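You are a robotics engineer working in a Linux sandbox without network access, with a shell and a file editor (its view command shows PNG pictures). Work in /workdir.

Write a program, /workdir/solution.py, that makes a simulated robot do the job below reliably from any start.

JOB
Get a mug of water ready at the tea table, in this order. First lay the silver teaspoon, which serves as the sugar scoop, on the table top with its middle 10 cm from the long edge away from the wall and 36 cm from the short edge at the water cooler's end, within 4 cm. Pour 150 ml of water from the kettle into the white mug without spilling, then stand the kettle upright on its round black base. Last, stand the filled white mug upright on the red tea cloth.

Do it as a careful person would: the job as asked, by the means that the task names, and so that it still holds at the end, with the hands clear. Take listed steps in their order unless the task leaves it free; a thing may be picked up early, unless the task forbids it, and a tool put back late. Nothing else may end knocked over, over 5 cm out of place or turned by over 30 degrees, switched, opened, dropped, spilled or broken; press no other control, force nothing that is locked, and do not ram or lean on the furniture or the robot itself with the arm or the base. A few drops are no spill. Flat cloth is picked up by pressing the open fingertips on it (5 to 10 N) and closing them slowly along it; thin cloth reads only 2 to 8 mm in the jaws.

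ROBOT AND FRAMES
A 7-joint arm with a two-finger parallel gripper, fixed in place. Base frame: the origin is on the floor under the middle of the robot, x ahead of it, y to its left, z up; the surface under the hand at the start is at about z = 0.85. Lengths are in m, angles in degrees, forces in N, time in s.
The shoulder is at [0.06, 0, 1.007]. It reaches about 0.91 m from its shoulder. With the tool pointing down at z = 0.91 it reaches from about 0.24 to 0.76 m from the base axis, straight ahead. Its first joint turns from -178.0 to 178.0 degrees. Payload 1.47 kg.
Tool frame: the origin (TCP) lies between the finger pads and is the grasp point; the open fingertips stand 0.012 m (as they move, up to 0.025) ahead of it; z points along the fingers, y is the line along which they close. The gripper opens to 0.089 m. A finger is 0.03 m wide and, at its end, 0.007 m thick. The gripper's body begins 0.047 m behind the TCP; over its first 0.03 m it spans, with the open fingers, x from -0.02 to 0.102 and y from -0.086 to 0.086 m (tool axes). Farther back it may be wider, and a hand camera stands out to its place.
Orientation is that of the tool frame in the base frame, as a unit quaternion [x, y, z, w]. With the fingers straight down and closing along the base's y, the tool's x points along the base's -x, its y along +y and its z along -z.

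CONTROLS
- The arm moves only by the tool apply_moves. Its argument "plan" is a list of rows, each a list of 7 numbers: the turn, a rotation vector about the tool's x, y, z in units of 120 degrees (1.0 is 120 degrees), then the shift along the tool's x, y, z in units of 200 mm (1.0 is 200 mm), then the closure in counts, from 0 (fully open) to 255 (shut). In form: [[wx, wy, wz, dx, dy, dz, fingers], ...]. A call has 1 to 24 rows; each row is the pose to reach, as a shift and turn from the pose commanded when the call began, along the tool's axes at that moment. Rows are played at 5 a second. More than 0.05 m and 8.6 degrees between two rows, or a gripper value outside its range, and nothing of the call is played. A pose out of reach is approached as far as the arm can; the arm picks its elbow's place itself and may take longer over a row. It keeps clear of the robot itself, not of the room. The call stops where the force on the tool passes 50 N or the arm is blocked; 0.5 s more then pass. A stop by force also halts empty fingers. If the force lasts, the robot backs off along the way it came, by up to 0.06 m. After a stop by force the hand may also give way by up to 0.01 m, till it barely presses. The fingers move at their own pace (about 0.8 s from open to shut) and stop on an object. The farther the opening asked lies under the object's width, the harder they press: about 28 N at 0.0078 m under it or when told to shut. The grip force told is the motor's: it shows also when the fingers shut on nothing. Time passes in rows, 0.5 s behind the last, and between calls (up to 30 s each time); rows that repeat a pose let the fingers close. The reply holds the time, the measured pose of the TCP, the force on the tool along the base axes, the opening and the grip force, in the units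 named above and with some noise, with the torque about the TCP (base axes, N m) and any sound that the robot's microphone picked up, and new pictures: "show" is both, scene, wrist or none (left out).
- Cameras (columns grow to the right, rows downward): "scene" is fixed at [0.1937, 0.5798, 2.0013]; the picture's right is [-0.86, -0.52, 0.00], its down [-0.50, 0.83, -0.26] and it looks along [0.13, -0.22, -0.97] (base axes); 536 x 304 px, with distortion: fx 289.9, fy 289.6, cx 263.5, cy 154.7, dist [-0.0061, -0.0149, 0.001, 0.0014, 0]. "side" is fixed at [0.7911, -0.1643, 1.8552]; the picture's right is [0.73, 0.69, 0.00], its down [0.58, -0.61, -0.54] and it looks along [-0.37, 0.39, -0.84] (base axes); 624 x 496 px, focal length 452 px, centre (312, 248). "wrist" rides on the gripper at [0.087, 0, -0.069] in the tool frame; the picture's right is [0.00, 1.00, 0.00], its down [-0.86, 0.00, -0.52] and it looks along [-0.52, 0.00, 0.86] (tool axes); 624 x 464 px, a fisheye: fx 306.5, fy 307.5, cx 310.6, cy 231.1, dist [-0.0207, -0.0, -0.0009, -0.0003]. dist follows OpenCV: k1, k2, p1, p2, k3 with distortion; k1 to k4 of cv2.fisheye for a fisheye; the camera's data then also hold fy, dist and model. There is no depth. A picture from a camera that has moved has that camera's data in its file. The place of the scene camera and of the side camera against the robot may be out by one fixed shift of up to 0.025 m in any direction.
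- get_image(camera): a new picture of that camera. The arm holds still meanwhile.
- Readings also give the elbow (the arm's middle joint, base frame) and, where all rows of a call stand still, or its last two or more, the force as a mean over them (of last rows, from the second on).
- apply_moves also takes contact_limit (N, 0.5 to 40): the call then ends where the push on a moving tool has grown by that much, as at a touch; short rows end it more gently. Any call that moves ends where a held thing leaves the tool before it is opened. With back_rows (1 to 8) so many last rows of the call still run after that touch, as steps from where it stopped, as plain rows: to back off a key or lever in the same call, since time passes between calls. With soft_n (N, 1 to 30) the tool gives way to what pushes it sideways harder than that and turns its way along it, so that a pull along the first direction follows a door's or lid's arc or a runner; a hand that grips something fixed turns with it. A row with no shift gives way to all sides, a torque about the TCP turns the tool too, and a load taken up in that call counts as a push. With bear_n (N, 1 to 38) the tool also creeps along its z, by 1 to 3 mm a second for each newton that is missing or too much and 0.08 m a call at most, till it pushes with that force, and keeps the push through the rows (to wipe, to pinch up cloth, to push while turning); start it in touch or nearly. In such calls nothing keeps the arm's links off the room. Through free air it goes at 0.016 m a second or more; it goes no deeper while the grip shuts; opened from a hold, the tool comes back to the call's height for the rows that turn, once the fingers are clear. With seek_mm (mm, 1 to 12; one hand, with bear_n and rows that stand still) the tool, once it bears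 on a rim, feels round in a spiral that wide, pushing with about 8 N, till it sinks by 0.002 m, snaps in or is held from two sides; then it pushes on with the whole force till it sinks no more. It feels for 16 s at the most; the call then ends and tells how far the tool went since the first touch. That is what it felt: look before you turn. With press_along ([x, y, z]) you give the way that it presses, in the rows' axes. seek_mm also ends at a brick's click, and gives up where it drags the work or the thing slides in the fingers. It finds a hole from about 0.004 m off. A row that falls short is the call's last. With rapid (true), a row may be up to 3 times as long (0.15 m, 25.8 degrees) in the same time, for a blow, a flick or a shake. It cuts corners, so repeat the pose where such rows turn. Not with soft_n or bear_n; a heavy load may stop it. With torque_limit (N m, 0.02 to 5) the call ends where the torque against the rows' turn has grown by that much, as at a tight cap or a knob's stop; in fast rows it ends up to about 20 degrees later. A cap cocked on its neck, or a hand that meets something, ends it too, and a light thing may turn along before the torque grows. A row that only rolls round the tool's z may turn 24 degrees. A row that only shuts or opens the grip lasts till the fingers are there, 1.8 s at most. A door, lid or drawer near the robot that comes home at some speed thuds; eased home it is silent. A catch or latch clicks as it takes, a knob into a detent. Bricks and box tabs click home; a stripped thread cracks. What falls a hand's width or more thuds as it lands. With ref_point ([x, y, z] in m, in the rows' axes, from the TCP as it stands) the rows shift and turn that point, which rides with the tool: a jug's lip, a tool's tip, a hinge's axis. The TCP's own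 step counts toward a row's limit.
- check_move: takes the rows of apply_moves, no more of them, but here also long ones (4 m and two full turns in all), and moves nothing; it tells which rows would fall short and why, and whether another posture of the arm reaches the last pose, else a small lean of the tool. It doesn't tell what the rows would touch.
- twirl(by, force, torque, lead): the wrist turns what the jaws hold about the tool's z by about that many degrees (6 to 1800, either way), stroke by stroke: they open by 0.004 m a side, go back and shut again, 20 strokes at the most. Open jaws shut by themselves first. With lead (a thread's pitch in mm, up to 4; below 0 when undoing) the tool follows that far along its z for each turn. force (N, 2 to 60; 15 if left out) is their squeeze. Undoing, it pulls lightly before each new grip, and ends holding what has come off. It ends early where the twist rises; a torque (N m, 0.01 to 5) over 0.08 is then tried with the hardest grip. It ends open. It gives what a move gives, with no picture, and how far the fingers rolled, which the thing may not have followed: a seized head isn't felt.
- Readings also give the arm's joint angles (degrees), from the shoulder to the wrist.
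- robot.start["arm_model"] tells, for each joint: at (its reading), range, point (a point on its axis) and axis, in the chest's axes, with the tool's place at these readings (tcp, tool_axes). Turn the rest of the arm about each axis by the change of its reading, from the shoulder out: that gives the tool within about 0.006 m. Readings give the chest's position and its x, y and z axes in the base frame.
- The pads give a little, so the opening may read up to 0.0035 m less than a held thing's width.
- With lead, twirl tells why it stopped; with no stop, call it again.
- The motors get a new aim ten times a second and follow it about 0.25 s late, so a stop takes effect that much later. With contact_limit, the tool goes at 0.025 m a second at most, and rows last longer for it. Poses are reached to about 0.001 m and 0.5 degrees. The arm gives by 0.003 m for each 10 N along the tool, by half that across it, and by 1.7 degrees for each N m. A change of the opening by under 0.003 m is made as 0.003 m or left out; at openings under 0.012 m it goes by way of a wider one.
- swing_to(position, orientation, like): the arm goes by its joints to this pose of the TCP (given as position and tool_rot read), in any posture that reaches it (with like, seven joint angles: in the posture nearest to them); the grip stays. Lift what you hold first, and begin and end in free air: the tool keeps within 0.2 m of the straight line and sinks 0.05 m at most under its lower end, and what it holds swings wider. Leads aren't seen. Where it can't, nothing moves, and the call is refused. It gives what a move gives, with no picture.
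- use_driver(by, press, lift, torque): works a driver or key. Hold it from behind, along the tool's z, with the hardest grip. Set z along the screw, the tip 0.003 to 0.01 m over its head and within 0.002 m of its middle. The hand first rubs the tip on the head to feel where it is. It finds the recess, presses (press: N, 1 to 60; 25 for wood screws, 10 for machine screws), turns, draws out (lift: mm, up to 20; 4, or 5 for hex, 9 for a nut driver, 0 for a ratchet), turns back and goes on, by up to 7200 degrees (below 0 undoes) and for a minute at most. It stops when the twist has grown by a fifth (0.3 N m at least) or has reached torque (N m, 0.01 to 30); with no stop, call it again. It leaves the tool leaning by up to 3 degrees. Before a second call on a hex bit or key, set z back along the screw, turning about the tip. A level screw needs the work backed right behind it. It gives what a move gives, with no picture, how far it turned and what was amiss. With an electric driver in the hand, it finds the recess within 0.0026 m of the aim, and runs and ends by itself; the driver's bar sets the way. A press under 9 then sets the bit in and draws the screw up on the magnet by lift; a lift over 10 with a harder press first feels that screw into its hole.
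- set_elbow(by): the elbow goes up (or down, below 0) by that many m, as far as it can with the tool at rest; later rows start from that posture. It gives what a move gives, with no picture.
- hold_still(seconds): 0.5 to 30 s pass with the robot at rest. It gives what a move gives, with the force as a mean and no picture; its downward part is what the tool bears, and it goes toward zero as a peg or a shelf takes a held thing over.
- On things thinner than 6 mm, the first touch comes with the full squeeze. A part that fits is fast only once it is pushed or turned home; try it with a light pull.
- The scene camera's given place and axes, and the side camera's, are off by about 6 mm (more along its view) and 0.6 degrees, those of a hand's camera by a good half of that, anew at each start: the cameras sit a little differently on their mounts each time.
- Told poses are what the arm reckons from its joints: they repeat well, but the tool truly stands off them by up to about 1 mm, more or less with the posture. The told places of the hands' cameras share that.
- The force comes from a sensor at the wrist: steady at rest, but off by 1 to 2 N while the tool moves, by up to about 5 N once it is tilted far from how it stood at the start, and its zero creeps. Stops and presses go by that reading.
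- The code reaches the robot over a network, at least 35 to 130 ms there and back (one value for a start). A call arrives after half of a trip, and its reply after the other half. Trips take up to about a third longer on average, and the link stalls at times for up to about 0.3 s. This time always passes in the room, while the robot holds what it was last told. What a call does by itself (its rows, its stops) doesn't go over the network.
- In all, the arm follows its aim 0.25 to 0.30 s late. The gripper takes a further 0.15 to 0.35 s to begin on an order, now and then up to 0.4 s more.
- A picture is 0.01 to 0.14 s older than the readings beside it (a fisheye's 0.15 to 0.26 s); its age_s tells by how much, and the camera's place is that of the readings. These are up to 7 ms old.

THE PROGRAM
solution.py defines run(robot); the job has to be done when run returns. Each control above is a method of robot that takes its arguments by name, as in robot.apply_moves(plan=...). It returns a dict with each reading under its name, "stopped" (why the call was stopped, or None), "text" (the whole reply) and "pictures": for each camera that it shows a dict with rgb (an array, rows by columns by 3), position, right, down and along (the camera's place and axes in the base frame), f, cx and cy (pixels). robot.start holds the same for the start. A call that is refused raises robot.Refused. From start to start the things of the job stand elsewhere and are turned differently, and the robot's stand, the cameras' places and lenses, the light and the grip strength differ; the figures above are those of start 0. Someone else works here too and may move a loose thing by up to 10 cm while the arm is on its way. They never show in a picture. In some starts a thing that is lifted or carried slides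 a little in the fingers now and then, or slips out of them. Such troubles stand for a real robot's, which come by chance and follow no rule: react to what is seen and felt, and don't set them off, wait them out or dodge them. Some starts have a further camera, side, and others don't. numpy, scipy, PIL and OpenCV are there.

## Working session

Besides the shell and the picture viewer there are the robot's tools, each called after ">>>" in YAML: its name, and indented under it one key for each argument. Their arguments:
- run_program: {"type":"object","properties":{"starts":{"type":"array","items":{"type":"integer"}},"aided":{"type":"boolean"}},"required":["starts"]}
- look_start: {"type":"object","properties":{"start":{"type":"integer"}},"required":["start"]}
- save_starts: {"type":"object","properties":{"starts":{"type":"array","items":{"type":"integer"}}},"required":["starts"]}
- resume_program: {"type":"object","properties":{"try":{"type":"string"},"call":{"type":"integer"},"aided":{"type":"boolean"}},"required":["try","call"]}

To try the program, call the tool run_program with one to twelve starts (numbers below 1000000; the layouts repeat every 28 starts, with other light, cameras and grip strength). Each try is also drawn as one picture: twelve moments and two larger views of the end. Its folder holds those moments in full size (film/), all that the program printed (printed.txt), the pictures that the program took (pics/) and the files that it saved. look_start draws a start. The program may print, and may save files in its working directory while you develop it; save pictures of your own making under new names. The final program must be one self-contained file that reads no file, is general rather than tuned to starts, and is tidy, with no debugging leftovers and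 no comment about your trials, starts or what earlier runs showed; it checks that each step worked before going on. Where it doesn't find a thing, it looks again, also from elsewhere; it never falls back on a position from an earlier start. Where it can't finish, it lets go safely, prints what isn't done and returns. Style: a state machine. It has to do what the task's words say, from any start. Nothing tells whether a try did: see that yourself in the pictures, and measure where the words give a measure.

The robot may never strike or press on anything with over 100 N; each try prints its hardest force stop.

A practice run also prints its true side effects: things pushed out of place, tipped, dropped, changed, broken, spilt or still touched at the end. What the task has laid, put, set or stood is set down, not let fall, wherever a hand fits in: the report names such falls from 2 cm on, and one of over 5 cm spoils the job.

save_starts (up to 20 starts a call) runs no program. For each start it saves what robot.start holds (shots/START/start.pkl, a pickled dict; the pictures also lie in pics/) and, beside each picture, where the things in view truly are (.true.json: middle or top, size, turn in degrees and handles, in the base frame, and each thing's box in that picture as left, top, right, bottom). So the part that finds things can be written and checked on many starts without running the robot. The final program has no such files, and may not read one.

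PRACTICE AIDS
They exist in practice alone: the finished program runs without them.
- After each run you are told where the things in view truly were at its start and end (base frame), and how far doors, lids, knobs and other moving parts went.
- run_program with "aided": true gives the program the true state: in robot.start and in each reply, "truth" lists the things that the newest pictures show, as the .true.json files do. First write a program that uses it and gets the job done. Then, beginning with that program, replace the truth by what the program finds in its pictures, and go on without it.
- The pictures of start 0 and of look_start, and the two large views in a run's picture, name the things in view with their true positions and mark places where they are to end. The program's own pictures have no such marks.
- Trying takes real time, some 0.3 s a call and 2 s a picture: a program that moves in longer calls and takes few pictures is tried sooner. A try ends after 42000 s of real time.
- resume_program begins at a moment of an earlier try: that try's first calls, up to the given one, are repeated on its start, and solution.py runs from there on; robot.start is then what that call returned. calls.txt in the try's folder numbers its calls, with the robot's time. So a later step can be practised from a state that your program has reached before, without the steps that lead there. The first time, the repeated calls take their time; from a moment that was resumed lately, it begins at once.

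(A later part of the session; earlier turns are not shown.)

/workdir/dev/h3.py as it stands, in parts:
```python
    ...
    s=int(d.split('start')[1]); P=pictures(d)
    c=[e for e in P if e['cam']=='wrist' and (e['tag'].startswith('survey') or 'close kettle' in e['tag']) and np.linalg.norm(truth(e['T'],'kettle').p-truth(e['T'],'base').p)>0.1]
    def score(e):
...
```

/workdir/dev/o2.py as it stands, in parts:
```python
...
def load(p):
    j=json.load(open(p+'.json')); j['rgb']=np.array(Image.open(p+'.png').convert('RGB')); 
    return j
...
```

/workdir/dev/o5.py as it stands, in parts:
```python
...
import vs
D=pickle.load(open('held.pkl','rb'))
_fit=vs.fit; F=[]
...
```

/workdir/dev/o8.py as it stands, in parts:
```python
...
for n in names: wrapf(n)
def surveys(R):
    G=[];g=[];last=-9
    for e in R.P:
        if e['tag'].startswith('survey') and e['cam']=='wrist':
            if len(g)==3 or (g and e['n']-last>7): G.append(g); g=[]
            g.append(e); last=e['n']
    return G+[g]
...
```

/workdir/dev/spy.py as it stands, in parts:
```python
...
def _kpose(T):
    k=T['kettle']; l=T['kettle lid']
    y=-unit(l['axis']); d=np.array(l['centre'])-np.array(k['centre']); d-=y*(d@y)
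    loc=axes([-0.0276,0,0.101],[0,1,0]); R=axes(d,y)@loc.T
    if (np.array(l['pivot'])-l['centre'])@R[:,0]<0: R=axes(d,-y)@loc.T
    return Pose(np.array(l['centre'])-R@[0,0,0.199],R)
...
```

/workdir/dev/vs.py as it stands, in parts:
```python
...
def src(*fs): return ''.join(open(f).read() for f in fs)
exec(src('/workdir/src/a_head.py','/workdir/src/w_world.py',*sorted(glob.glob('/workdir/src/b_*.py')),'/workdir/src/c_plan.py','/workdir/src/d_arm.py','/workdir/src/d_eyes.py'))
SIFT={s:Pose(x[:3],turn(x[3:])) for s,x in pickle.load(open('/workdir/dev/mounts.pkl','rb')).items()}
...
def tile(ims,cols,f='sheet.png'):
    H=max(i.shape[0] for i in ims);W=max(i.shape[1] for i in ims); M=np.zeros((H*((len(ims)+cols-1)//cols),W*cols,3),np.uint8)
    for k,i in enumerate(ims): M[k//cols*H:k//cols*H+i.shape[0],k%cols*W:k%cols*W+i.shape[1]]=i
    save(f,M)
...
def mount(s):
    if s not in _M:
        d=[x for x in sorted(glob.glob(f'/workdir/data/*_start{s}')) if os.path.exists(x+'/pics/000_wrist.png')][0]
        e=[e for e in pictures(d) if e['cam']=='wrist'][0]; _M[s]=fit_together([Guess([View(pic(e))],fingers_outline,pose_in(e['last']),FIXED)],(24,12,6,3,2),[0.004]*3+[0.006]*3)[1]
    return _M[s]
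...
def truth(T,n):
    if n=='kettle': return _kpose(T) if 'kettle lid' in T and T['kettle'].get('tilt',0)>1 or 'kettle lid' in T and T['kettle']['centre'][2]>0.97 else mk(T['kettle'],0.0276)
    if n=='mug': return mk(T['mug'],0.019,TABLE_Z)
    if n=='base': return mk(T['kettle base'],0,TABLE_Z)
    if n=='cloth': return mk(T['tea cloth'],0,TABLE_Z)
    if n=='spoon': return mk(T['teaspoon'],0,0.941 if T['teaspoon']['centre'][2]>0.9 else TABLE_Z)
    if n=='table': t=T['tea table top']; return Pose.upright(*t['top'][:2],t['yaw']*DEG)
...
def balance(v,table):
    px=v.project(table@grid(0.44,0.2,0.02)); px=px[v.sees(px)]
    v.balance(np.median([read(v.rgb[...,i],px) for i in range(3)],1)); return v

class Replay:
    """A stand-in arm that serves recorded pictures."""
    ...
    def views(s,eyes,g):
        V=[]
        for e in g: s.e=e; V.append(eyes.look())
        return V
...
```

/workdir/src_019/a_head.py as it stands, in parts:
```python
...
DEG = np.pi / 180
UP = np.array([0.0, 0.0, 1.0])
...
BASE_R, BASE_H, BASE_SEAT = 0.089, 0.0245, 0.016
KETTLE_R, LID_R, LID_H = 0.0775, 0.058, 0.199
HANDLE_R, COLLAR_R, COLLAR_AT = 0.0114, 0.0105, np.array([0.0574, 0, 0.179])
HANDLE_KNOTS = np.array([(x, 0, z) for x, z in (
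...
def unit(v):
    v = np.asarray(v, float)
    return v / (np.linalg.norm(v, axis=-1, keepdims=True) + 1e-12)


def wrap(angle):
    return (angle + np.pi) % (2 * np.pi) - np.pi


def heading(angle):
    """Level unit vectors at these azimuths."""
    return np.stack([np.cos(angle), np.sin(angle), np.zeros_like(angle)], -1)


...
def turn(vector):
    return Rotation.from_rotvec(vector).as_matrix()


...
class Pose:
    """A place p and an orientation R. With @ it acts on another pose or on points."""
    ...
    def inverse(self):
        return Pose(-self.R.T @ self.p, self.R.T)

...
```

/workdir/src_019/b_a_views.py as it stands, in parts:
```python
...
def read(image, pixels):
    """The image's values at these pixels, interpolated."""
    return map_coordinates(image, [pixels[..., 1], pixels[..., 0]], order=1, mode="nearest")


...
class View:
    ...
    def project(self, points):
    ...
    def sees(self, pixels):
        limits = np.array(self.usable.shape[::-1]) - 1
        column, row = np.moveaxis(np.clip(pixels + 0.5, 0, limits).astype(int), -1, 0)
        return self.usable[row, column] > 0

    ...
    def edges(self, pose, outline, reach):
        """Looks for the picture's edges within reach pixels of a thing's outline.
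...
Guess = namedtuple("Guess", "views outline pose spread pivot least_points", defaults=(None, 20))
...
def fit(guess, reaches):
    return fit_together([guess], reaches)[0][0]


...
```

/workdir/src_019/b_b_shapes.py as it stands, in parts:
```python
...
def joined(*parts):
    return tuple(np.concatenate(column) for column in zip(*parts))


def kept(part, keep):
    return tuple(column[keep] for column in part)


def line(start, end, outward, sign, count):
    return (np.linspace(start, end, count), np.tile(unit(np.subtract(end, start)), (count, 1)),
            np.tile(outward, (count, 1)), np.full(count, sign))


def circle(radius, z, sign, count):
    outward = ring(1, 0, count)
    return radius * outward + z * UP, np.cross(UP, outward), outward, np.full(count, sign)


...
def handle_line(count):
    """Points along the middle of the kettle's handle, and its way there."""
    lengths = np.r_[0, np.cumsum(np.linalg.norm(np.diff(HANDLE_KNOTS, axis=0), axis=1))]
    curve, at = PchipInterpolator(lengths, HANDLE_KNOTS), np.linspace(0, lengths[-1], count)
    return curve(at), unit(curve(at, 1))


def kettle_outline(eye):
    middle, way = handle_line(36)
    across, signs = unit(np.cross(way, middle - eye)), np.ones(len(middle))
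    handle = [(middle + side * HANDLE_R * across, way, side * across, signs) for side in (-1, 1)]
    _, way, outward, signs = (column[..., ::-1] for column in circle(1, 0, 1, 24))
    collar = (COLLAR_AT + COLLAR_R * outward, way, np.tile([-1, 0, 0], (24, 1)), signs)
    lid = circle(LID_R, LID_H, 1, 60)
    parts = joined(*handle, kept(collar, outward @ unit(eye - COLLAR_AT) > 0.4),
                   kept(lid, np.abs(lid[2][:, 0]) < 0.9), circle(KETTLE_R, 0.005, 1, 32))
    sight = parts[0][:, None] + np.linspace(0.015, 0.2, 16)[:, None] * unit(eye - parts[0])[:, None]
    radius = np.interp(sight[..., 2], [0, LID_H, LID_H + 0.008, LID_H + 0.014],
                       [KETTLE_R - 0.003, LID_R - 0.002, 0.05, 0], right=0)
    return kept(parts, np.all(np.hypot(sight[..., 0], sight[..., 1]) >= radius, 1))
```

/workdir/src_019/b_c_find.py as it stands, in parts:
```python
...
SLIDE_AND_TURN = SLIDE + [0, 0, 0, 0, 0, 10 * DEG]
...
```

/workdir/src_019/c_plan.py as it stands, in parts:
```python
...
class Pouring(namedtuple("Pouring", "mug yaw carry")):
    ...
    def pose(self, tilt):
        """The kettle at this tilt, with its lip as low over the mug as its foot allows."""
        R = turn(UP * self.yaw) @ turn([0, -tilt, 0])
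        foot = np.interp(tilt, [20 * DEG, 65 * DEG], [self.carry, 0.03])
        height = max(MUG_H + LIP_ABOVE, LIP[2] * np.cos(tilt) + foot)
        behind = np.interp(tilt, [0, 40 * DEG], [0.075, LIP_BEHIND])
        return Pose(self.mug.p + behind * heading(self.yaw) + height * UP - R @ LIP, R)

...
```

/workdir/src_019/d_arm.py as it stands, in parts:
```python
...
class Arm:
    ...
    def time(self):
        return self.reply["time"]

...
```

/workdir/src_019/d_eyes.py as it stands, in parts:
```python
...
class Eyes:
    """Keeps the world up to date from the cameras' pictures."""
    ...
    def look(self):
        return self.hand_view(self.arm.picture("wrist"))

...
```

View /workdir/dev/sheet.png

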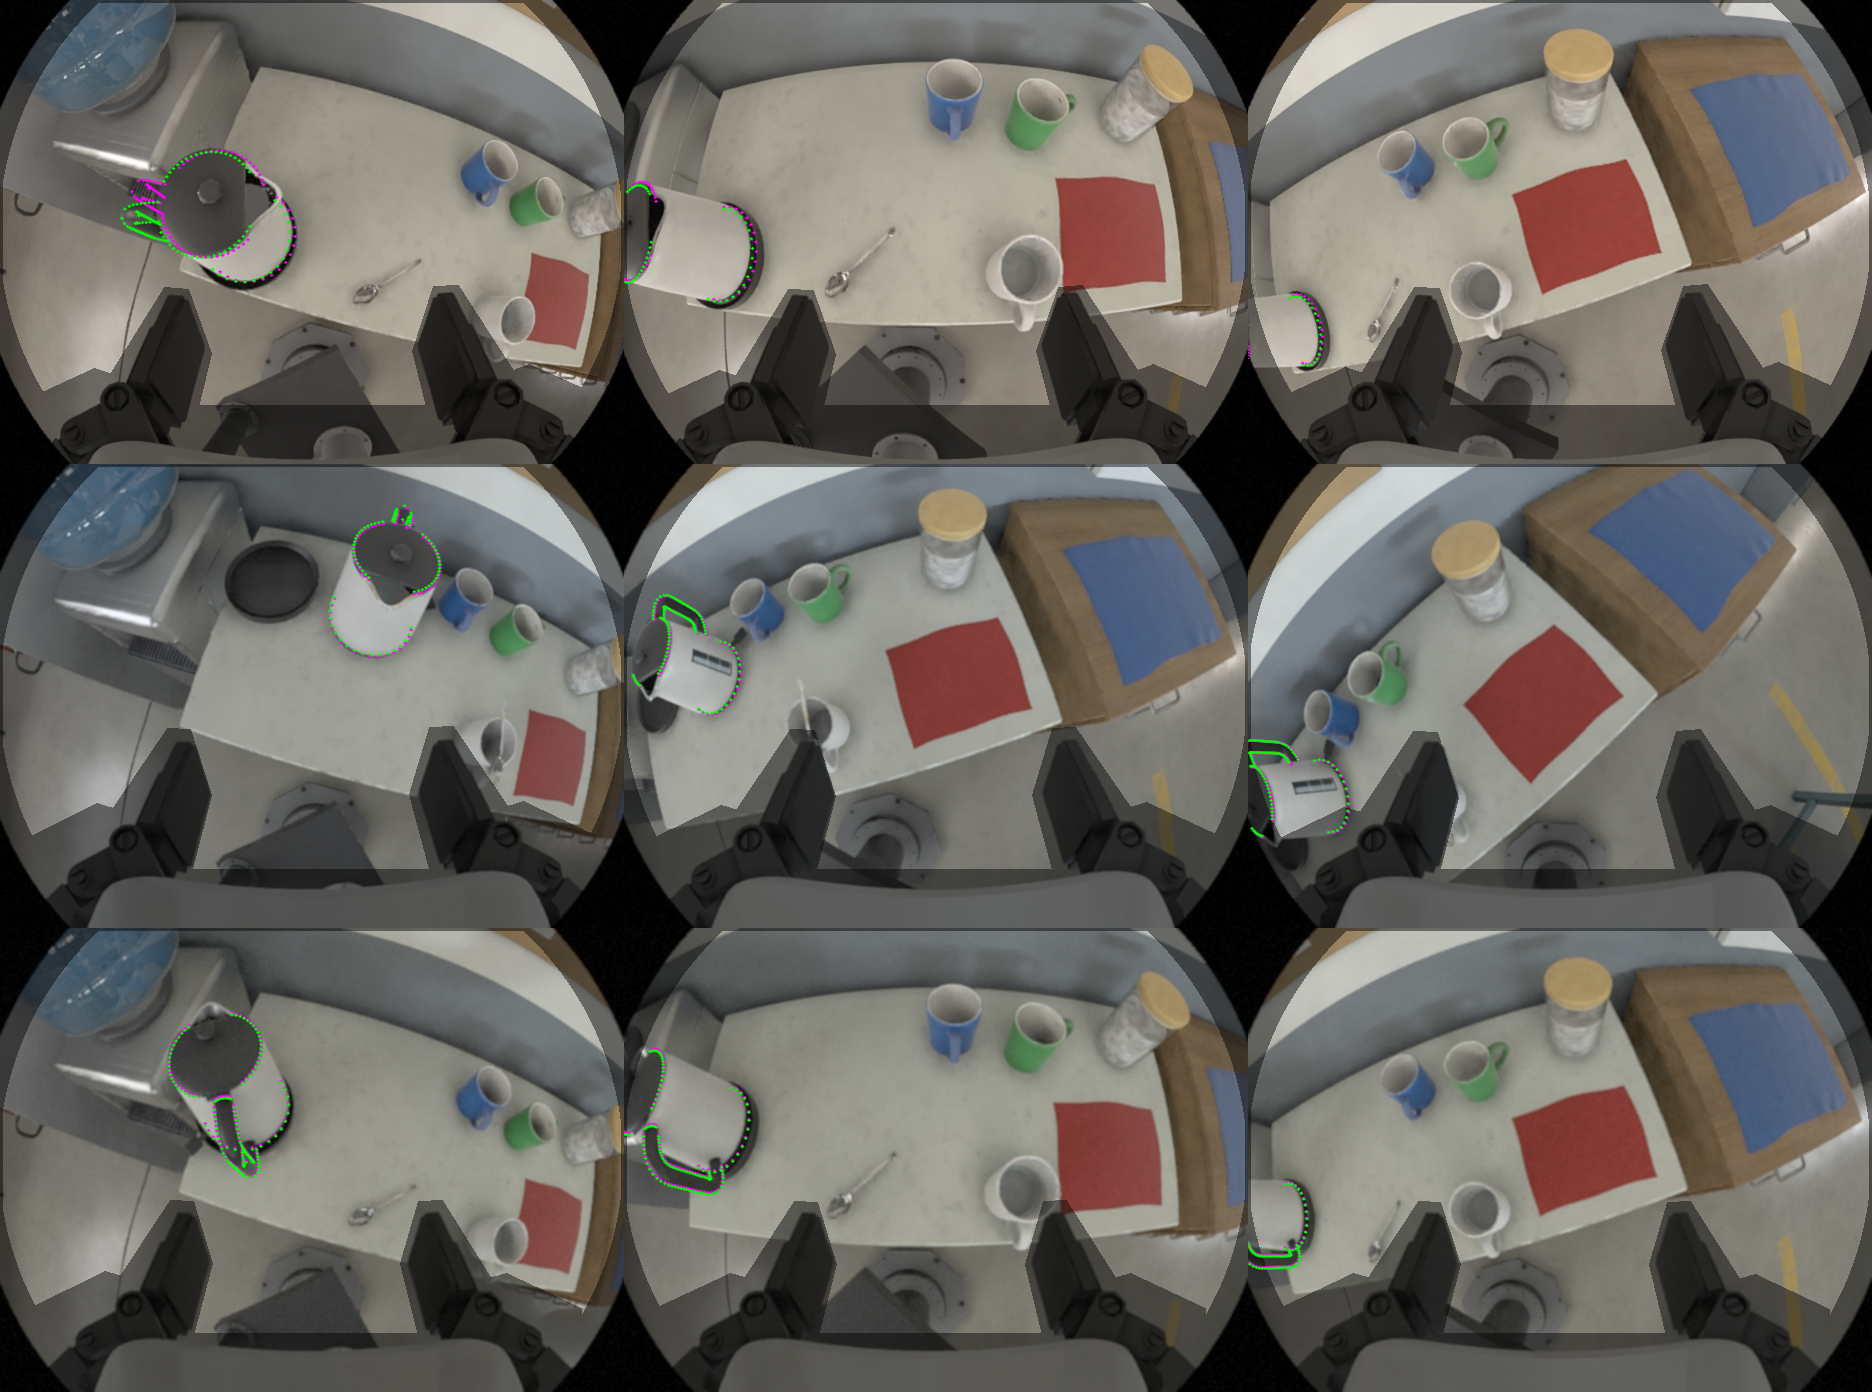

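```bash
cd /workdir/dev; export OMP_NUM_THREADS=1 OPENBLAS_NUM_THREADS=1; cat > o9.py <<'E'
from vs import *
from vs import _kpose
D=pickle.load(open('held.pkl','rb'))
rs=np.arange(0.05,0.09,0.00025); zs=np.arange(-0.005,0.21,0.001)
acc={k:[np.zeros((len(zs),len(rs))),np.zeros((len(zs),len(rs)))] for k in('survey','close','held')}; front=[]
for d,(mp,mR,C) in D.items():
    R=Replay('/workdir/data/'+d); eyes=Eyes.__new__(Eyes); eyes.arm=R; eyes.mount=Pose(mp,mR)
    for e in R.P:
        if e['cam']!='wrist' or 'kettle' not in e['T']: continue
        kind='survey' if e['tag'].startswith('survey') else 'held' if e['tag'].endswith('held') else 'close' if e['tag'].endswith('close kettle') else None
        if not kind or kind=='survey' and e['n']>30: continue
        R.e=e; v=eyes.look(); t=truth(e['T'],'kettle') if kind!='held' else _kpose(e['T'])
        s=fit(Guess([v],kettle_outline,t,np.array([.002]*3+[.01]*3) if kind=='held' else SLIDE_AND_TURN/4,Pose([.119,0,.138]) if kind=='held' else None),(10,5,3,2))
        if s.share<.6: continue
        k=s.pose; eye=k.inverse()@v.pose.p; az=np.arctan2(eye[1],eye[0]); dist=np.hypot(*eye[:2])
        rz=np.interp(zs,[0,.05,.1,.15,.2],[.0775,.076,.071,.065,.06]); sl=np.gradient(rz,zs)
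        c=(rz+sl*(eye[2]-zs))/dist
        for side in(-1,1):
            h=heading(az+side*np.arccos(np.clip(c,-1,1))); P=k@(rs[None,:,None]*h[:,None]+zs[:,None,None]*UP); px=v.project(P); g=read(v.cues['grey'],px); m=v.sees(px)*(np.abs(c)<1)[:,None]
            gr=np.abs(np.gradient(np.log(g+.2),axis=1)); acc[kind][0]+=np.minimum(gr,.03)*m; acc[kind][1]+=m
        if kind=='survey' and dist>.15:
            px=v.project(k@((rz[:,None]*heading(az))+zs[:,None]*UP)); front.append(np.where(v.sees(px),read(v.cues['grey'],px),np.nan))
ims=[]
for kd,(a,n) in acc.items():
    m=a/np.maximum(n,3); print(kd,[(round(z*1000),round(rs[m[i-2:i+3].mean(0).argmax()]*1000,1),int(n[i].max())) for i,z in enumerate(zs) if i%15==5 and i>2])
    ims.append(np.repeat(cv2.resize((255*np.clip(m/m.max(),0,1)).astype(np.uint8)[::-1],None,fx=2,fy=4)[...,None],3,2))
tile(ims,3); print(dict(zip((zs[:35]*1000).round(),np.nanmedian(front,0)[:35].round(2))))
E
python3 o9.py
```

```text
survey [(0, np.float64(77.8), 261), (15, np.float64(78.5), 261), (30, np.float64(77.8), 261), (45, np.float64(77.0), 261), (60, np.float64(74.8), 261), (75, np.float64(73.3), 262), (90, np.float64(71.8), 262), (105, np.float64(70.0), 262), (120, np.float64(68.5), 261), (135, np.float64(66.8), 258), (150, np.float64(65.5), 258), (165, np.float64(63.8), 255), (180, np.float64(57.3), 253), (195, np.float64(57.8), 253)]
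close [(0, np.float64(77.0), 28), (15, np.float64(75.5), 28), (30, np.float64(76.3), 28), (45, np.float64(80.5), 28), (60, np.float64(73.8), 43), (75, np.float64(72.3), 51), (90, np.float64(70.5), 56), (105, np.float64(68.5), 56), (120, np.float64(67.0), 56), (135, np.float64(65.5), 56), (150, np.float64(63.8), 56), (165, np.float64(63.0), 56), (180, np.float64(50.8), 56), (195, np.float64(57.0), 56)]
held [(0, np.float64(75.0), 43), (15, np.float64(75.5), 34), (30, np.float64(75.5), 30), (45, np.float64(75.0), 26), (60, np.float64(73.0), 44), (75, np.float64(71.5), 70), (90, np.float64(70.0), 124), (105, np.float64(68.3), 157), (120, np.float64(67.0), 162), (135, np.float64(65.0), 159), (150, np.float64(63.5), 157), (165, np.float64(61.8), 153), (180, np.float64(60.0), 152), (195, np.float64(57.0), 152)]
{np.float64(-5.0): np.float32(0.67), np.float64(-4.0): np.float32(0.66), np.float64(-3.0): np.float32(0.65), np.float64(-2.0): np.float32(0.64), np.float64(-1.0): np.float32(0.63), np.float64(0.0): np.float32(0.62), np.float64(1.0): np.float32(0.61), np.float64(2.0): np.float32(0.6), np.float64(3.0): np.float32(0.58), np.float64(4.0): np.float32(0.56), np.float64(5.0): np.float32(0.53), np.float64(6.0): np.float32(0.49), np.float64(7.0): np.float32(0.45), np.float64(8.0): np.float32(0.41), np.float64(9.0): np.float32(0.36), np.float64(10.0): np.float32(0.33), np.float64(11.0): np.float32(0.29), np.float64(12.0): np.float32(0.28), np.float64(13.0): np.float32(0.27), np.float64(14.0): np.float32(0.28), np.float64(15.0): np.float32(0.3), np.float64(16.0): np.float32(0.34), np.float64(17.0): np.float32(0.4), np.float64(18.0): np.float32(0.48), np.float64(19.0): np.float32(0.57), np.float64(20.0): np.float32(0.66), np.float64(21.0): np.float32(0.75), np.float64(22.0): np.float32(0.83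), np.float64(23.0): np.float32(0.9), np.float64(24.0): np.float32(0.95), np.float64(25.0): np.float32(0.98), np.float64(26.0): np.float32(1.0), np.float64(27.0): np.float32(1.02), np.float64(28.0): np.float32(1.03), np.float64(29.0): np.float32(1.04)}
```

View /workdir/dev/sheet.png

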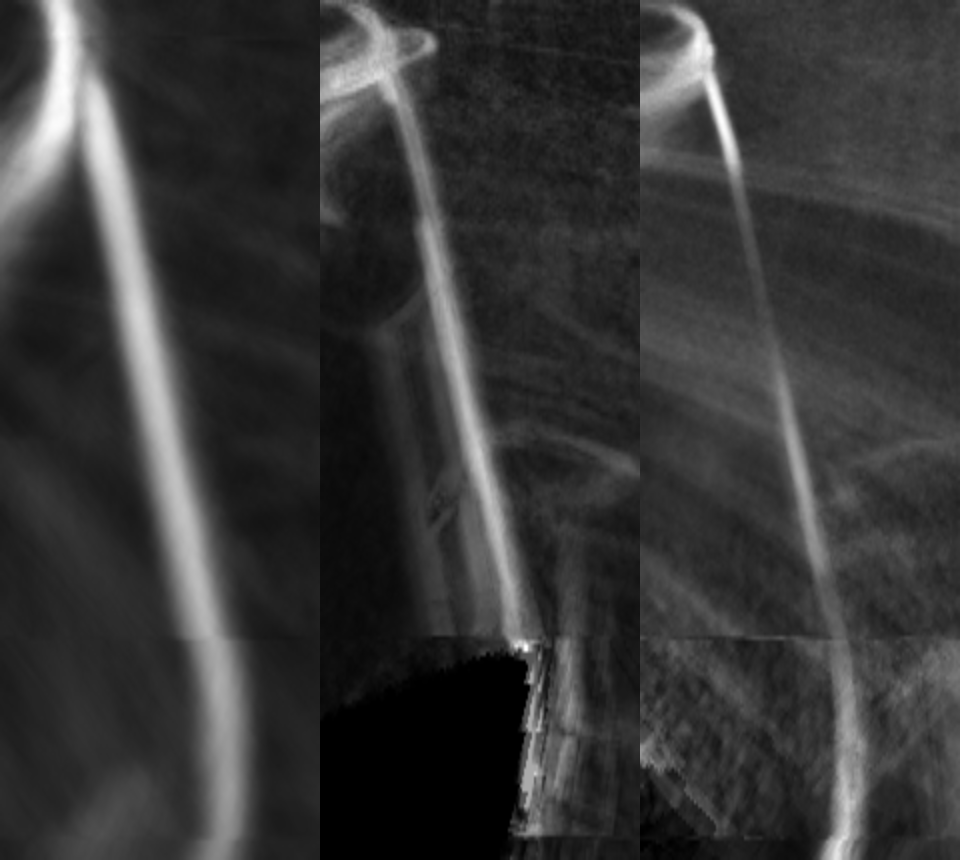

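```bash
cd /workdir; python3 - <<'E'
import re
p='src/b_b_shapes.py'; s=open(p).read()
old=s[s.index('def kettle_outline'):]
new='''def flanks(eye):
    """The two lines where the kettle's cone turns away from the eye."""
    radius = lambda z: CONE_R - CONE_TAPER * z
    aside = np.arccos(np.clip(radius(eye[2]) / np.hypot(*eye[:2]), -1, 1))
    return [line(*(radius(z) * outward + z * UP for z in (0.045, 0.18)), outward, 0, 14)
            for outward in heading(np.arctan2(eye[1], eye[0]) + np.array([aside, -aside]))]


def kettle_outline(eye):
    middle, way = handle_line(36)
    across, signs = unit(np.cross(way, middle - eye)), np.ones(len(middle))
    handle = [(middle + side * HANDLE_R * across, way, side * across, signs) for side in (-1, 1)]
    _, way, outward, signs = (column[..., ::-1] for column in circle(1, 0, 1, 24))
    collar = (COLLAR_AT + COLLAR_R * outward, way, np.tile([-1, 0, 0], (24, 1)), signs)
    lid = circle(LID_R, LID_H, 1, 60)
    parts = joined(*handle, kept(collar, outward @ unit(eye - COLLAR_AT) > 0.4), *flanks(eye),
                   kept(lid, np.abs(lid[2][:, 0]) < 0.9), circle(KETTLE_R, FOOT_H, -1, 32))
    sight = parts[0][:, None] + np.linspace(0.015, 0.2, 16)[:, None] * unit(eye - parts[0])[:, None]
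    radius = np.interp(sight[..., 2], [0, LID_H, LID_H + 0.008, LID_H + 0.014],
                       [KETTLE_R, LID_R - 0.002, 0.05, 0], right=0)
    return kept(parts, np.all(np.hypot(sight[..., 0], sight[..., 1]) >= radius, 1))
'''
open(p,'w').write(s.replace(old,new))
p='src/a_head.py'; s=open(p).read()
s=s.replace("KETTLE_R, LID_R, LID_H = 0.0775, 0.058, 0.199\n","KETTLE_R, FOOT_H, LID_R, LID_H = 0.0775, 0.019, 0.058, 0.199\nCONE_R, CONE_TAPER = 0.0802, 0.11\n")
open(p,'w').write(s)
E
cd dev; export OMP_NUM_THREADS=1 OPENBLAS_NUM_THREADS=1; cp o8a.txt o8a0.txt; cp o8b.txt o8b0.txt; (python3 o8.py $(cd ../data; ls -d 018_*) > o8a.txt &  python3 o8.py $(cd ../data; ls -d 019_*) > o8b.txt; wait); paste <(cat o8a0.txt o8b0.txt | awk '{print $1,$2,$5}') <(cat o8a.txt o8b.txt | awk '{print $5, ($0~/MISS/)?"MISS":""}') | column -c 200
```

```text
bash: column: command not found
```

```bash
cd /workdir/dev; paste -d' ' <(cat o8a0.txt o8b0.txt | awk '{print substr($1,10),$2,$5}') <(cat o8a.txt o8b.txt | awk '{print $5, ($0~/MISS/)?"MISS":""}') | paste - - - -
```

```text
100 4 0.75@3/2 0.74@4/2 	100 24 0.79@2/1 0.83@2/2 	100 81 0.76@1/1 0.79@1/1 	106 4 0.77@1/0 0.77@1/0 
106 24 0.78@2/0 0.80@0/-0 	106 73 0.76@2/-1 0.78@2/-2 	106 134 0.73@2/-2 0.78@3/-2 	108 4 0.81@6/-0 0.83@6/-0 
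108 24 0.86@4/-0 0.85@4/-0 	108 75 0.70@4/-0 0.74@4/-1 	108 140 0.68@4/-0 0.77@5/-1 	108 146 0.72@4/-0 0.73@4/-1 
108 163 0.70@4/-0 0.73@4/-1 	110 4 0.70@2/1 0.78@2/0 	110 34 0.81@3/1 0.81@3/0 	110 53 0.81@3/0 0.79@3/0 
110 104 0.68@2/2 0.75@1/2 	110 169 0.71@1/2 0.74@1/2 	110 190 0.70@2/1 0.76@1/2 	110 212 0.71@1/2 0.74@1/2 
84 4 0.82@1/-0 0.81@2/-1 	84 24 0.78@2/-1 0.77@1/-1 	84 81 0.66@2/0 0.76@2/-152 	84 142 0.66@2/-0 0.77@2/-1 
85 4 0.84@1/-0 0.84@1/-0 	85 24 0.85@2/-0 0.84@2/-0 	85 52 0.92@2/-0 0.87@1/-1 	86 4 0.84@4/-0 0.82@4/-1 
86 24 0.83@3/-1 0.82@3/-1 	91 4 0.77@3/-0 0.77@2/-1 	91 24 0.76@4/-0 0.75@3/-0 	91 77 0.72@3/-1 0.79@2/-1 
91 140 0.71@4/-1 0.78@3/-1 	93 4 0.82@3/-0 0.81@3/-0 	93 24 0.82@3/-0 0.82@3/-0 	93 83 0.70@3/-1 0.74@3/-1 
96 4 0.78@1/-1 0.79@1/-1 	96 24 0.81@2/-1 0.79@2/-0 	96 72 0.36@531/-48 0.32@530/-48 MISS	96 80 0.57@514/-47 0.50@515/-47 MISS
97 4 0.78@2/-1 0.76@4/-1 	97 24 0.77@4/-1 0.84@5/-1 	97 34 0.78@4/-1 0.83@5/-1 	97 53 0.60@3/1 0.67@4/66 
97 74 0.60@3/1 0.66@3/1 	114 4 0.80@1/-0 0.82@1/-0 	114 24 0.81@4/-0 0.81@4/-0 	114 84 0.71@2/0 0.74@2/0 
114 117 0.51@9/-17 0.72@7/-17 	114 123 0.56@11/-15 0.67@7/-17 	114 141 0.53@10/-19 0.73@7/-19 	114 147 0.49@11/-15 0.66@7/-16 
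114 153 0.50@6/-18 0.72@6/-18 	119 4 0.79@3/0 0.79@2/-0 	119 24 0.80@3/0 0.79@2/-0 	119 82 0.65@3/0 0.76@2/-0 
119 102 0.66@4/0 0.75@2/-0 	121 4 0.83@3/-0 0.84@3/-0 	121 24 0.80@3/-0 0.82@3/-0 	121 85 0.66@4/-1 0.74@4/-2 
121 103 0.65@4/-1 0.72@4/-1 	124 4 0.82@1/-0 0.81@1/-0 	124 24 0.79@1/-0 0.80@1/-1 	124 83 0.77@3/-2 0.82@2/-2 
124 92 0.75@4/-2 0.81@3/-2 	124 151 0.73@2/-1 0.78@2/-1 	124 168 0.76@2/-1 0.81@4/-1 	125 4 0.82@3/-1 0.81@3/-0 MISS
125 12 0.72@5/-1 0.81@6/-1 	125 30 0.73@3/-1 0.75@5/-1 	125 40 0.78@3/-1 0.76@5/-1 	125 58 0.72@2/-0 0.73@3/-0 
125 120 0.71@1/1 0.80@2/1 	125 138 0.75@1/1 0.81@2/1 	127 4 0.79@3/-0 0.79@4/-0 	127 24 0.76@1/-0 0.78@1/-0 
127 86 0.62@2/1 0.72@1/1 	127 104 0.65@3/1 0.71@3/1 	128 4 0.79@2/1 0.83@4/1 	128 24 0.81@2/1 0.83@3/2 
128 84 0.77@2/1 0.82@2/1 	128 103 0.79@2/1 0.83@2/1 	130 4 0.75@2/-0 0.77@2/-0 	130 26 0.77@3/-0 0.80@3/-1 
130 84 0.58@3/-0 0.63@2/-1 	130 106 0.59@2/-0 0.62@3/-1 	132 4 0.82@4/-0 0.83@4/-0 	132 24 0.81@4/-0 0.81@3/-0 
132 81 0.67@3/-1 0.74@3/-1 	132 99 0.66@3/-1 0.74@3/-1 	133 4 0.82@3/-0 0.80@3/-1 	133 24 0.79@3/-0 0.78@3/-0 
133 82 0.68@3/-1 0.81@4/-2 	133 102 0.66@3/-1 0.80@4/-1 	136 4 0.76@4/-0 0.75@4/-1 	136 24 0.82@4/-0 0.81@4/-0 
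136 83 0.62@4/-1 0.72@4/-2 	136 101 0.66@4/-1 0.75@4/-2 	138 4 0.74@1/1 0.79@2/0 	138 34 0.79@2/0 0.80@2/0 
138 53 0.82@1/0 0.83@1/0 	138 113 0.70@2/1 0.79@2/0 	138 131 0.74@2/1 0.80@2/1 	
```

```bash
cd /workdir/dev; export OMP_NUM_THREADS=1 OPENBLAS_NUM_THREADS=1; cat > o10.py <<'E'
from vs import *
from vs import _kpose
D=pickle.load(open('held.pkl','rb'))
xs=np.arange(-0.1,0.1,0.00025); ys=np.arange(0.08,-0.08,-0.00025); X,Y=np.meshgrid(xs,ys)
acc={}
for d,(mp,mR,C) in D.items():
    R=Replay('/workdir/data/'+d); eyes=Eyes.__new__(Eyes); eyes.arm=R; eyes.mount=Pose(mp,mR)
    for e in R.P:
        if e['cam']!='wrist' or 'kettle' not in e['T']: continue
        kind='survey' if e['tag'].startswith('survey') else 'held' if e['tag'].endswith('held') else 'close' if e['tag'].endswith('close kettle') else None
        if not kind: continue
        R.e=e; v=eyes.look(); t=truth(e['T'],'kettle') if kind!='held' else _kpose(e['T'])
        s=fit(Guess([v],kettle_outline,t,np.array([.002]*3+[.01]*3) if kind=='held' else SLIDE_AND_TURN/4*[1,1,1,1,1,.2],Pose([.119,0,.138]) if kind=='held' else None),(10,5,3,2))
        if s.share<.6: continue
        k=s.pose; eye=k.inverse()@v.pose.p; flip=np.sign(eye[1])
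        if kind=='survey': kind+='F' if eye[0]<-.05 else 'B' if eye[0]>.05 else 'S'
        px=v.project(k@np.stack([X,Y*-flip,np.full_like(X,.198)],-1)); m=v.sees(px); g=read(v.cues['grey'],px)
        a=acc.setdefault(kind,[0,0]); a[0]=a[0]+g*m; a[1]=a[1]+m
ims=[]
for kd,(a,n) in acc.items():
    im=np.repeat((255*np.clip(a/np.maximum(n,1)/1.1,0,1)**.6).astype(np.uint8)[...,None],3,2).copy(); cv2.putText(im,kd+' %d'%n.max(),(5,20),0,.7,(255,255,0),2)
    for x in range(0,800,40):
        for y in range(0,640,40): cv2.circle(im,(x,y),3 if (x-400)%200==0 and (y-320)%200==0 else 1,(255,0,0),-1)
    ims.append(cv2.resize(im,None,fx=.8,fy=.8,interpolation=cv2.INTER_AREA))
tile(ims,3)
E
python3 o10.py
```

```text
(no output)
```

View /workdir/dev/sheet.png

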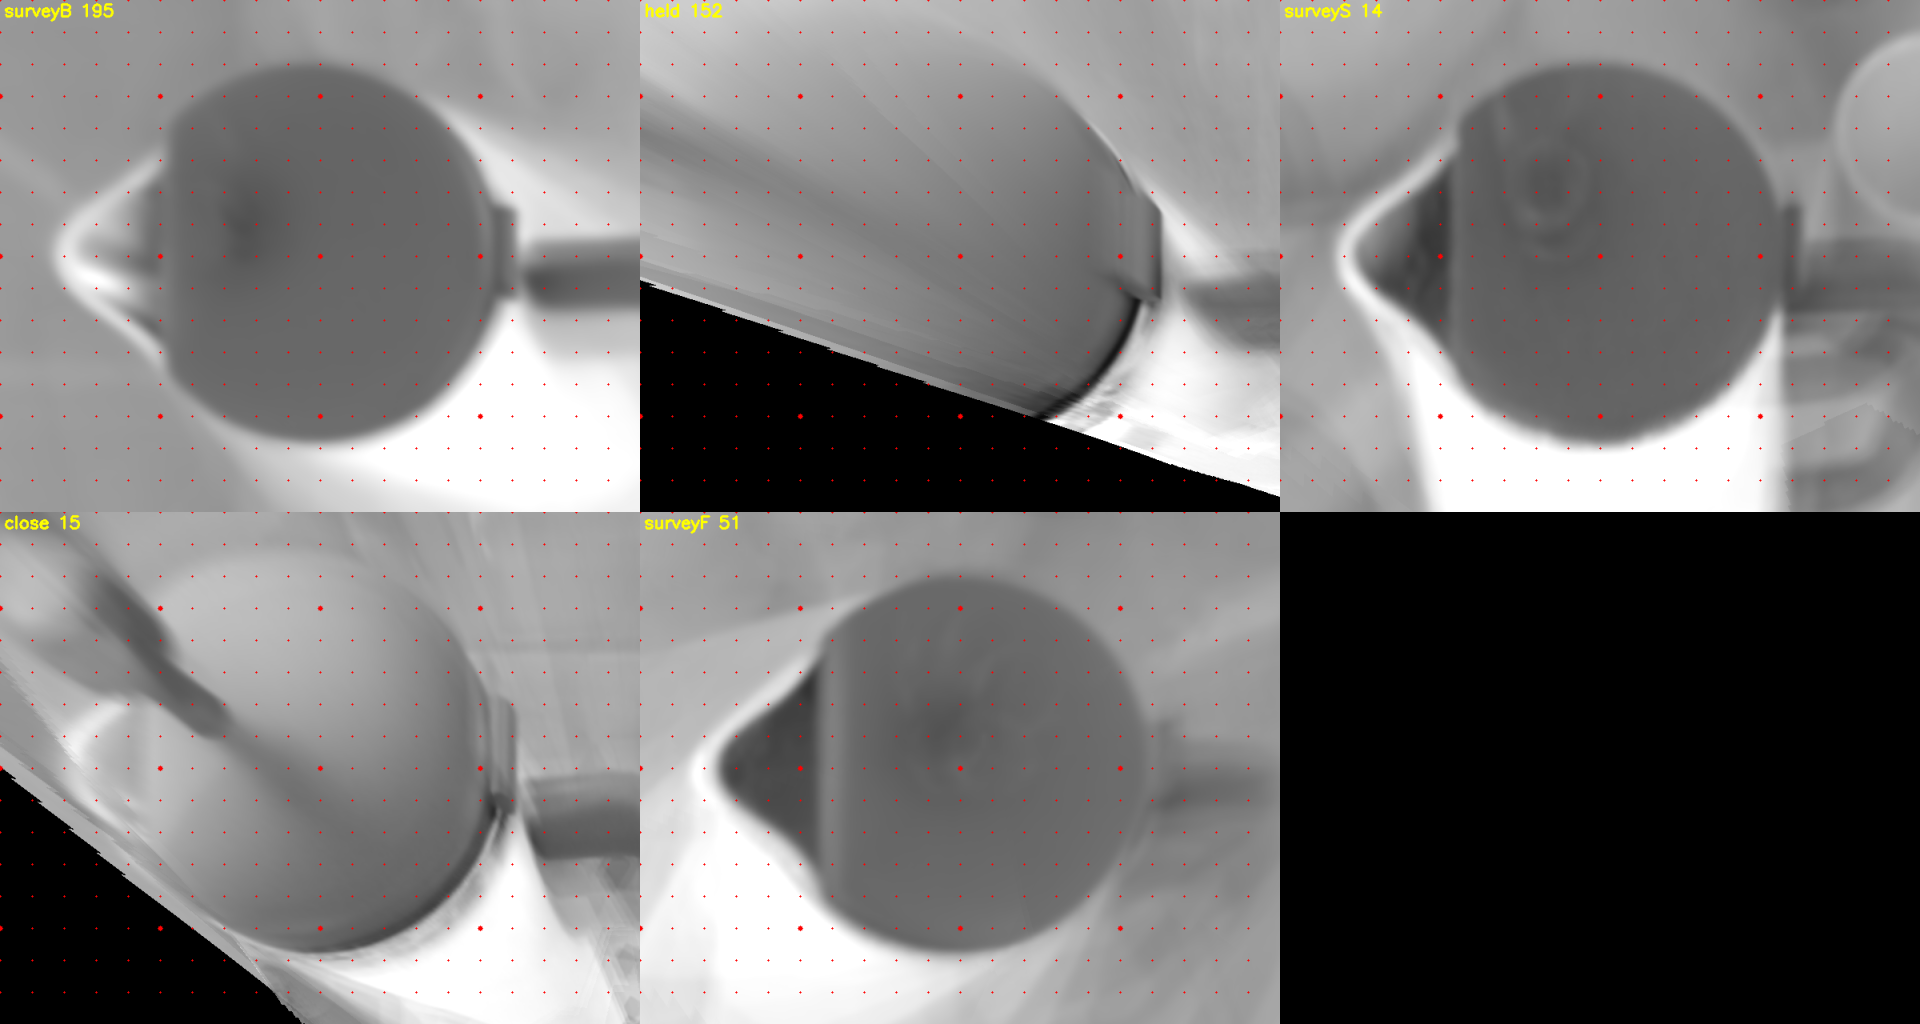

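```bash
cd /workdir; python3 - <<'E'
p='src/b_b_shapes.py'; s=open(p).read()
s=s.replace('''    lid = circle(LID_R, LID_H, 1, 60)
    parts = joined(*handle, kept(collar, outward @ unit(eye - COLLAR_AT) > 0.4), *flanks(eye),
                   kept(lid, np.abs(lid[2][:, 0]) < 0.9), circle(KETTLE_R, FOOT_H, -1, 32))
''','''    lid = circle(LID_R, LID_H, 1, 60)
    spout = [line((-0.073, side * 0.006, 0.198), (-0.05, side * 0.026, 0.198), (-1, side, 0), 1, 10)
             for side in (-1, 1)]
    parts = joined(*handle, kept(collar, outward @ unit(eye - COLLAR_AT) > 0.4), *flanks(eye), *spout,
                   kept(lid, np.abs(lid[2][:, 0] - 0.1) < 0.85), circle(KETTLE_R, FOOT_H, -1, 32))
''')
open(p,'w').write(s)
E
cd dev; export OMP_NUM_THREADS=1 OPENBLAS_NUM_THREADS=1; cat > o11.py <<'E'
from vs import *
import vs
_s=open('o8.py').read(); exec(_s[_s.index('def surveys'):_s.index('show=')])
D=pickle.load(open('held.pkl','rb'))
for d in sys.argv[1:]:
    if d not in D: continue
    mp,mR,C=D[d]; R=Replay('/workdir/data/'+d); eyes=Eyes.__new__(Eyes); eyes.arm=R; eyes.mount=Pose(mp,mR)
    for g in surveys(R):
        T=g[-1]['T']; t=truth(T,'kettle'); tab=truth(T,'table'); V=[balance(v,tab) for v in R.views(eyes,g)]
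        if t.tilt>.1: continue
        t0=time.time(); k=fit(Guess(V,kettle_outline,t,SLIDE_AND_TURN),(6,3,2)).pose; rows=[]
        for y in np.arange(5,360,15)*DEG:
            a=fit(Guess(V,kettle_outline,Pose(k.p,turn(UP*y)),SLIDE_AND_TURN*[.3,.3,0,0,0,1],None,1000),(6,3,2)); n=sum(len(v.edges(a.pose,kettle_outline,2)[3]) for v in V)
            rows.append((abs(wrap(a.pose.yaw-t.yaw))/DEG,a.share*1000,n))
        A=np.array(rows); ok=A[:,0]<5; out=''
        for nm,sc in(('count',A[:,1]),('share',100*A[:,1]/A[:,2]),('ev',A[:,1]-.35*A[:,2])):
            out+=' %s %.0f (%.0f)'%(nm,(sc[ok].max() if ok.any() else 0)-sc[~ok].max(),A[~ok][sc[~ok].argmax(),0])
        print(d,g[0]['n'],out,'%.1fs'%(time.time()-t0),flush=True)
E
(python3 o11.py $(cd ../data; ls -d 018_*) > o11a.txt &  python3 o11.py $(cd ../data; ls -d 019_*) > o11b.txt; wait); cat o11a.txt o11b.txt | sort -k4 -n | head -20; echo; cat o11a.txt o11b.txt | sort -k10 -n | head -12
```

```text
019_start125 120  count -258 (9) share -63 (143) ev -111 (9) 0.6s
019_start125 138  count -252 (9) share -61 (143) ev -105 (9) 0.6s
018_start108 24  count -22 (80) share -10 (176) ev -23 (80) 1.0s
019_start124 4  count -19 (93) share -5 (161) ev -21 (93) 0.7s
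018_start96 24  count -14 (95) share -5 (174) ev -18 (95) 0.8s
019_start133 4  count -12 (80) share -7 (174) ev -12 (80) 0.6s
019_start124 24  count -9 (94) share -5 (174) ev -12 (94) 0.7s
019_start127 104  count -8 (10) share -9 (174) ev -7 (10) 0.6s
018_start96 4  count -2 (81) share -9 (173) ev -17 (173) 0.7s
019_start133 24  count -2 (96) share -5 (173) ev -4 (96) 0.7s
018_start84 24  count -1 (94) share -1 (94) ev -3 (94) 0.8s
018_start97 53  count -1 (7) share -9 (66) ev -12 (66) 0.7s
018_start84 4  count 1 (94) share -4 (161) ev -0 (94) 0.6s
018_start85 24  count 1 (80) share -9 (176) ev -13 (176) 0.8s
019_start114 117  count 1 (166) share 10 (14) ev 30 (14) 0.6s
018_start93 4  count 2 (80) share -10 (174) ev -24 (174) 0.6s
019_start136 4  count 2 (80) share -7 (176) ev -9 (176) 0.7s
019_start114 141  count 3 (166) share 9 (15) ev 29 (15) 0.6s
019_start130 4  count 4 (95) share -6 (174) ev -5 (174) 1.0s
018_start108 75  count 5 (96) share -3 (174) ev -1 (56) 0.7s

019_start125 120  count -258 (9) share -63 (143) ev -111 (9) 0.6s
019_start125 138  count -252 (9) share -61 (143) ev -105 (9) 0.6s
018_start93 4  count 2 (80) share -10 (174) ev -24 (174) 0.6s
018_start108 24  count -22 (80) share -10 (176) ev -23 (80) 1.0s
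019_start124 4  count -19 (93) share -5 (161) ev -21 (93) 0.7s
018_start96 24  count -14 (95) share -5 (174) ev -18 (95) 0.8s
018_start96 4  count -2 (81) share -9 (173) ev -17 (173) 0.7s
018_start108 140  count 15 (173) share -9 (128) ev -14 (173) 0.9s
018_start85 24  count 1 (80) share -9 (176) ev -13 (176) 0.8s
018_start97 53  count -1 (7) share -9 (66) ev -12 (66) 0.7s
019_start124 24  count -9 (94) share -5 (174) ev -12 (94) 0.7s
019_start133 4  count -12 (80) share -7 (174) ev -12 (80) 0.6s
```

```bash
cd /workdir/dev; export OMP_NUM_THREADS=1 OPENBLAS_NUM_THREADS=1; sed -i 's/np.arange(5,360,15)/np.arange(2,360,5)/; s/ok=A\[:,0\]<5;/ok=A[:,0]<4;/' o11.py
(python3 o11.py $(cd ../data; ls -d 018_*) > o11a.txt &  python3 o11.py $(cd ../data; ls -d 019_*) > o11b.txt; wait); cat o11a.txt o11b.txt | sort -k4 -n | head -12; echo; cat o11a.txt o11b.txt | sort -k10 -n | head -12
```

```text
019_start114 117  count 1 (172) share 4 (5) ev 8 (5) 1.8s
019_start114 141  count 4 (167) share 4 (4) ev 10 (4) 1.9s
019_start114 147  count 16 (176) share 10 (16) ev 20 (16) 1.7s
019_start114 123  count 17 (172) share 10 (9) ev 18 (9) 1.8s
019_start114 153  count 26 (179) share 11 (12) ev 54 (12) 2.1s
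019_start125 12  count 38 (163) share 20 (15) ev 59 (15) 1.7s
019_start130 84  count 64 (6) share 10 (149) ev 62 (174) 2.5s
018_start97 53  count 65 (5) share 10 (67) ev 68 (5) 2.5s
019_start130 106  count 66 (4) share 11 (174) ev 64 (174) 2.1s
019_start114 84  count 67 (161) share 17 (7) ev 83 (7) 2.4s
019_start124 83  count 70 (16) share 13 (106) ev 68 (16) 2.0s
019_start119 102  count 71 (17) share 7 (152) ev 72 (17) 1.9s

019_start114 117  count 1 (172) share 4 (5) ev 8 (5) 1.8s
019_start114 141  count 4 (167) share 4 (4) ev 10 (4) 1.9s
019_start114 123  count 17 (172) share 10 (9) ev 18 (9) 1.8s
019_start114 147  count 16 (176) share 10 (16) ev 20 (16) 1.7s
019_start114 153  count 26 (179) share 11 (12) ev 54 (12) 2.1s
019_start125 12  count 38 (163) share 20 (15) ev 59 (15) 1.7s
019_start130 84  count 64 (6) share 10 (149) ev 62 (174) 2.5s
019_start130 106  count 66 (4) share 11 (174) ev 64 (174) 2.1s
018_start84 81  count 83 (6) share 2 (174) ev 66 (174) 2.3s
018_start97 53  count 65 (5) share 10 (67) ev 68 (5) 2.5s
019_start124 83  count 70 (16) share 13 (106) ev 68 (16) 2.0s
019_start124 92  count 74 (18) share 14 (101) ev 69 (18) 2.4s
```

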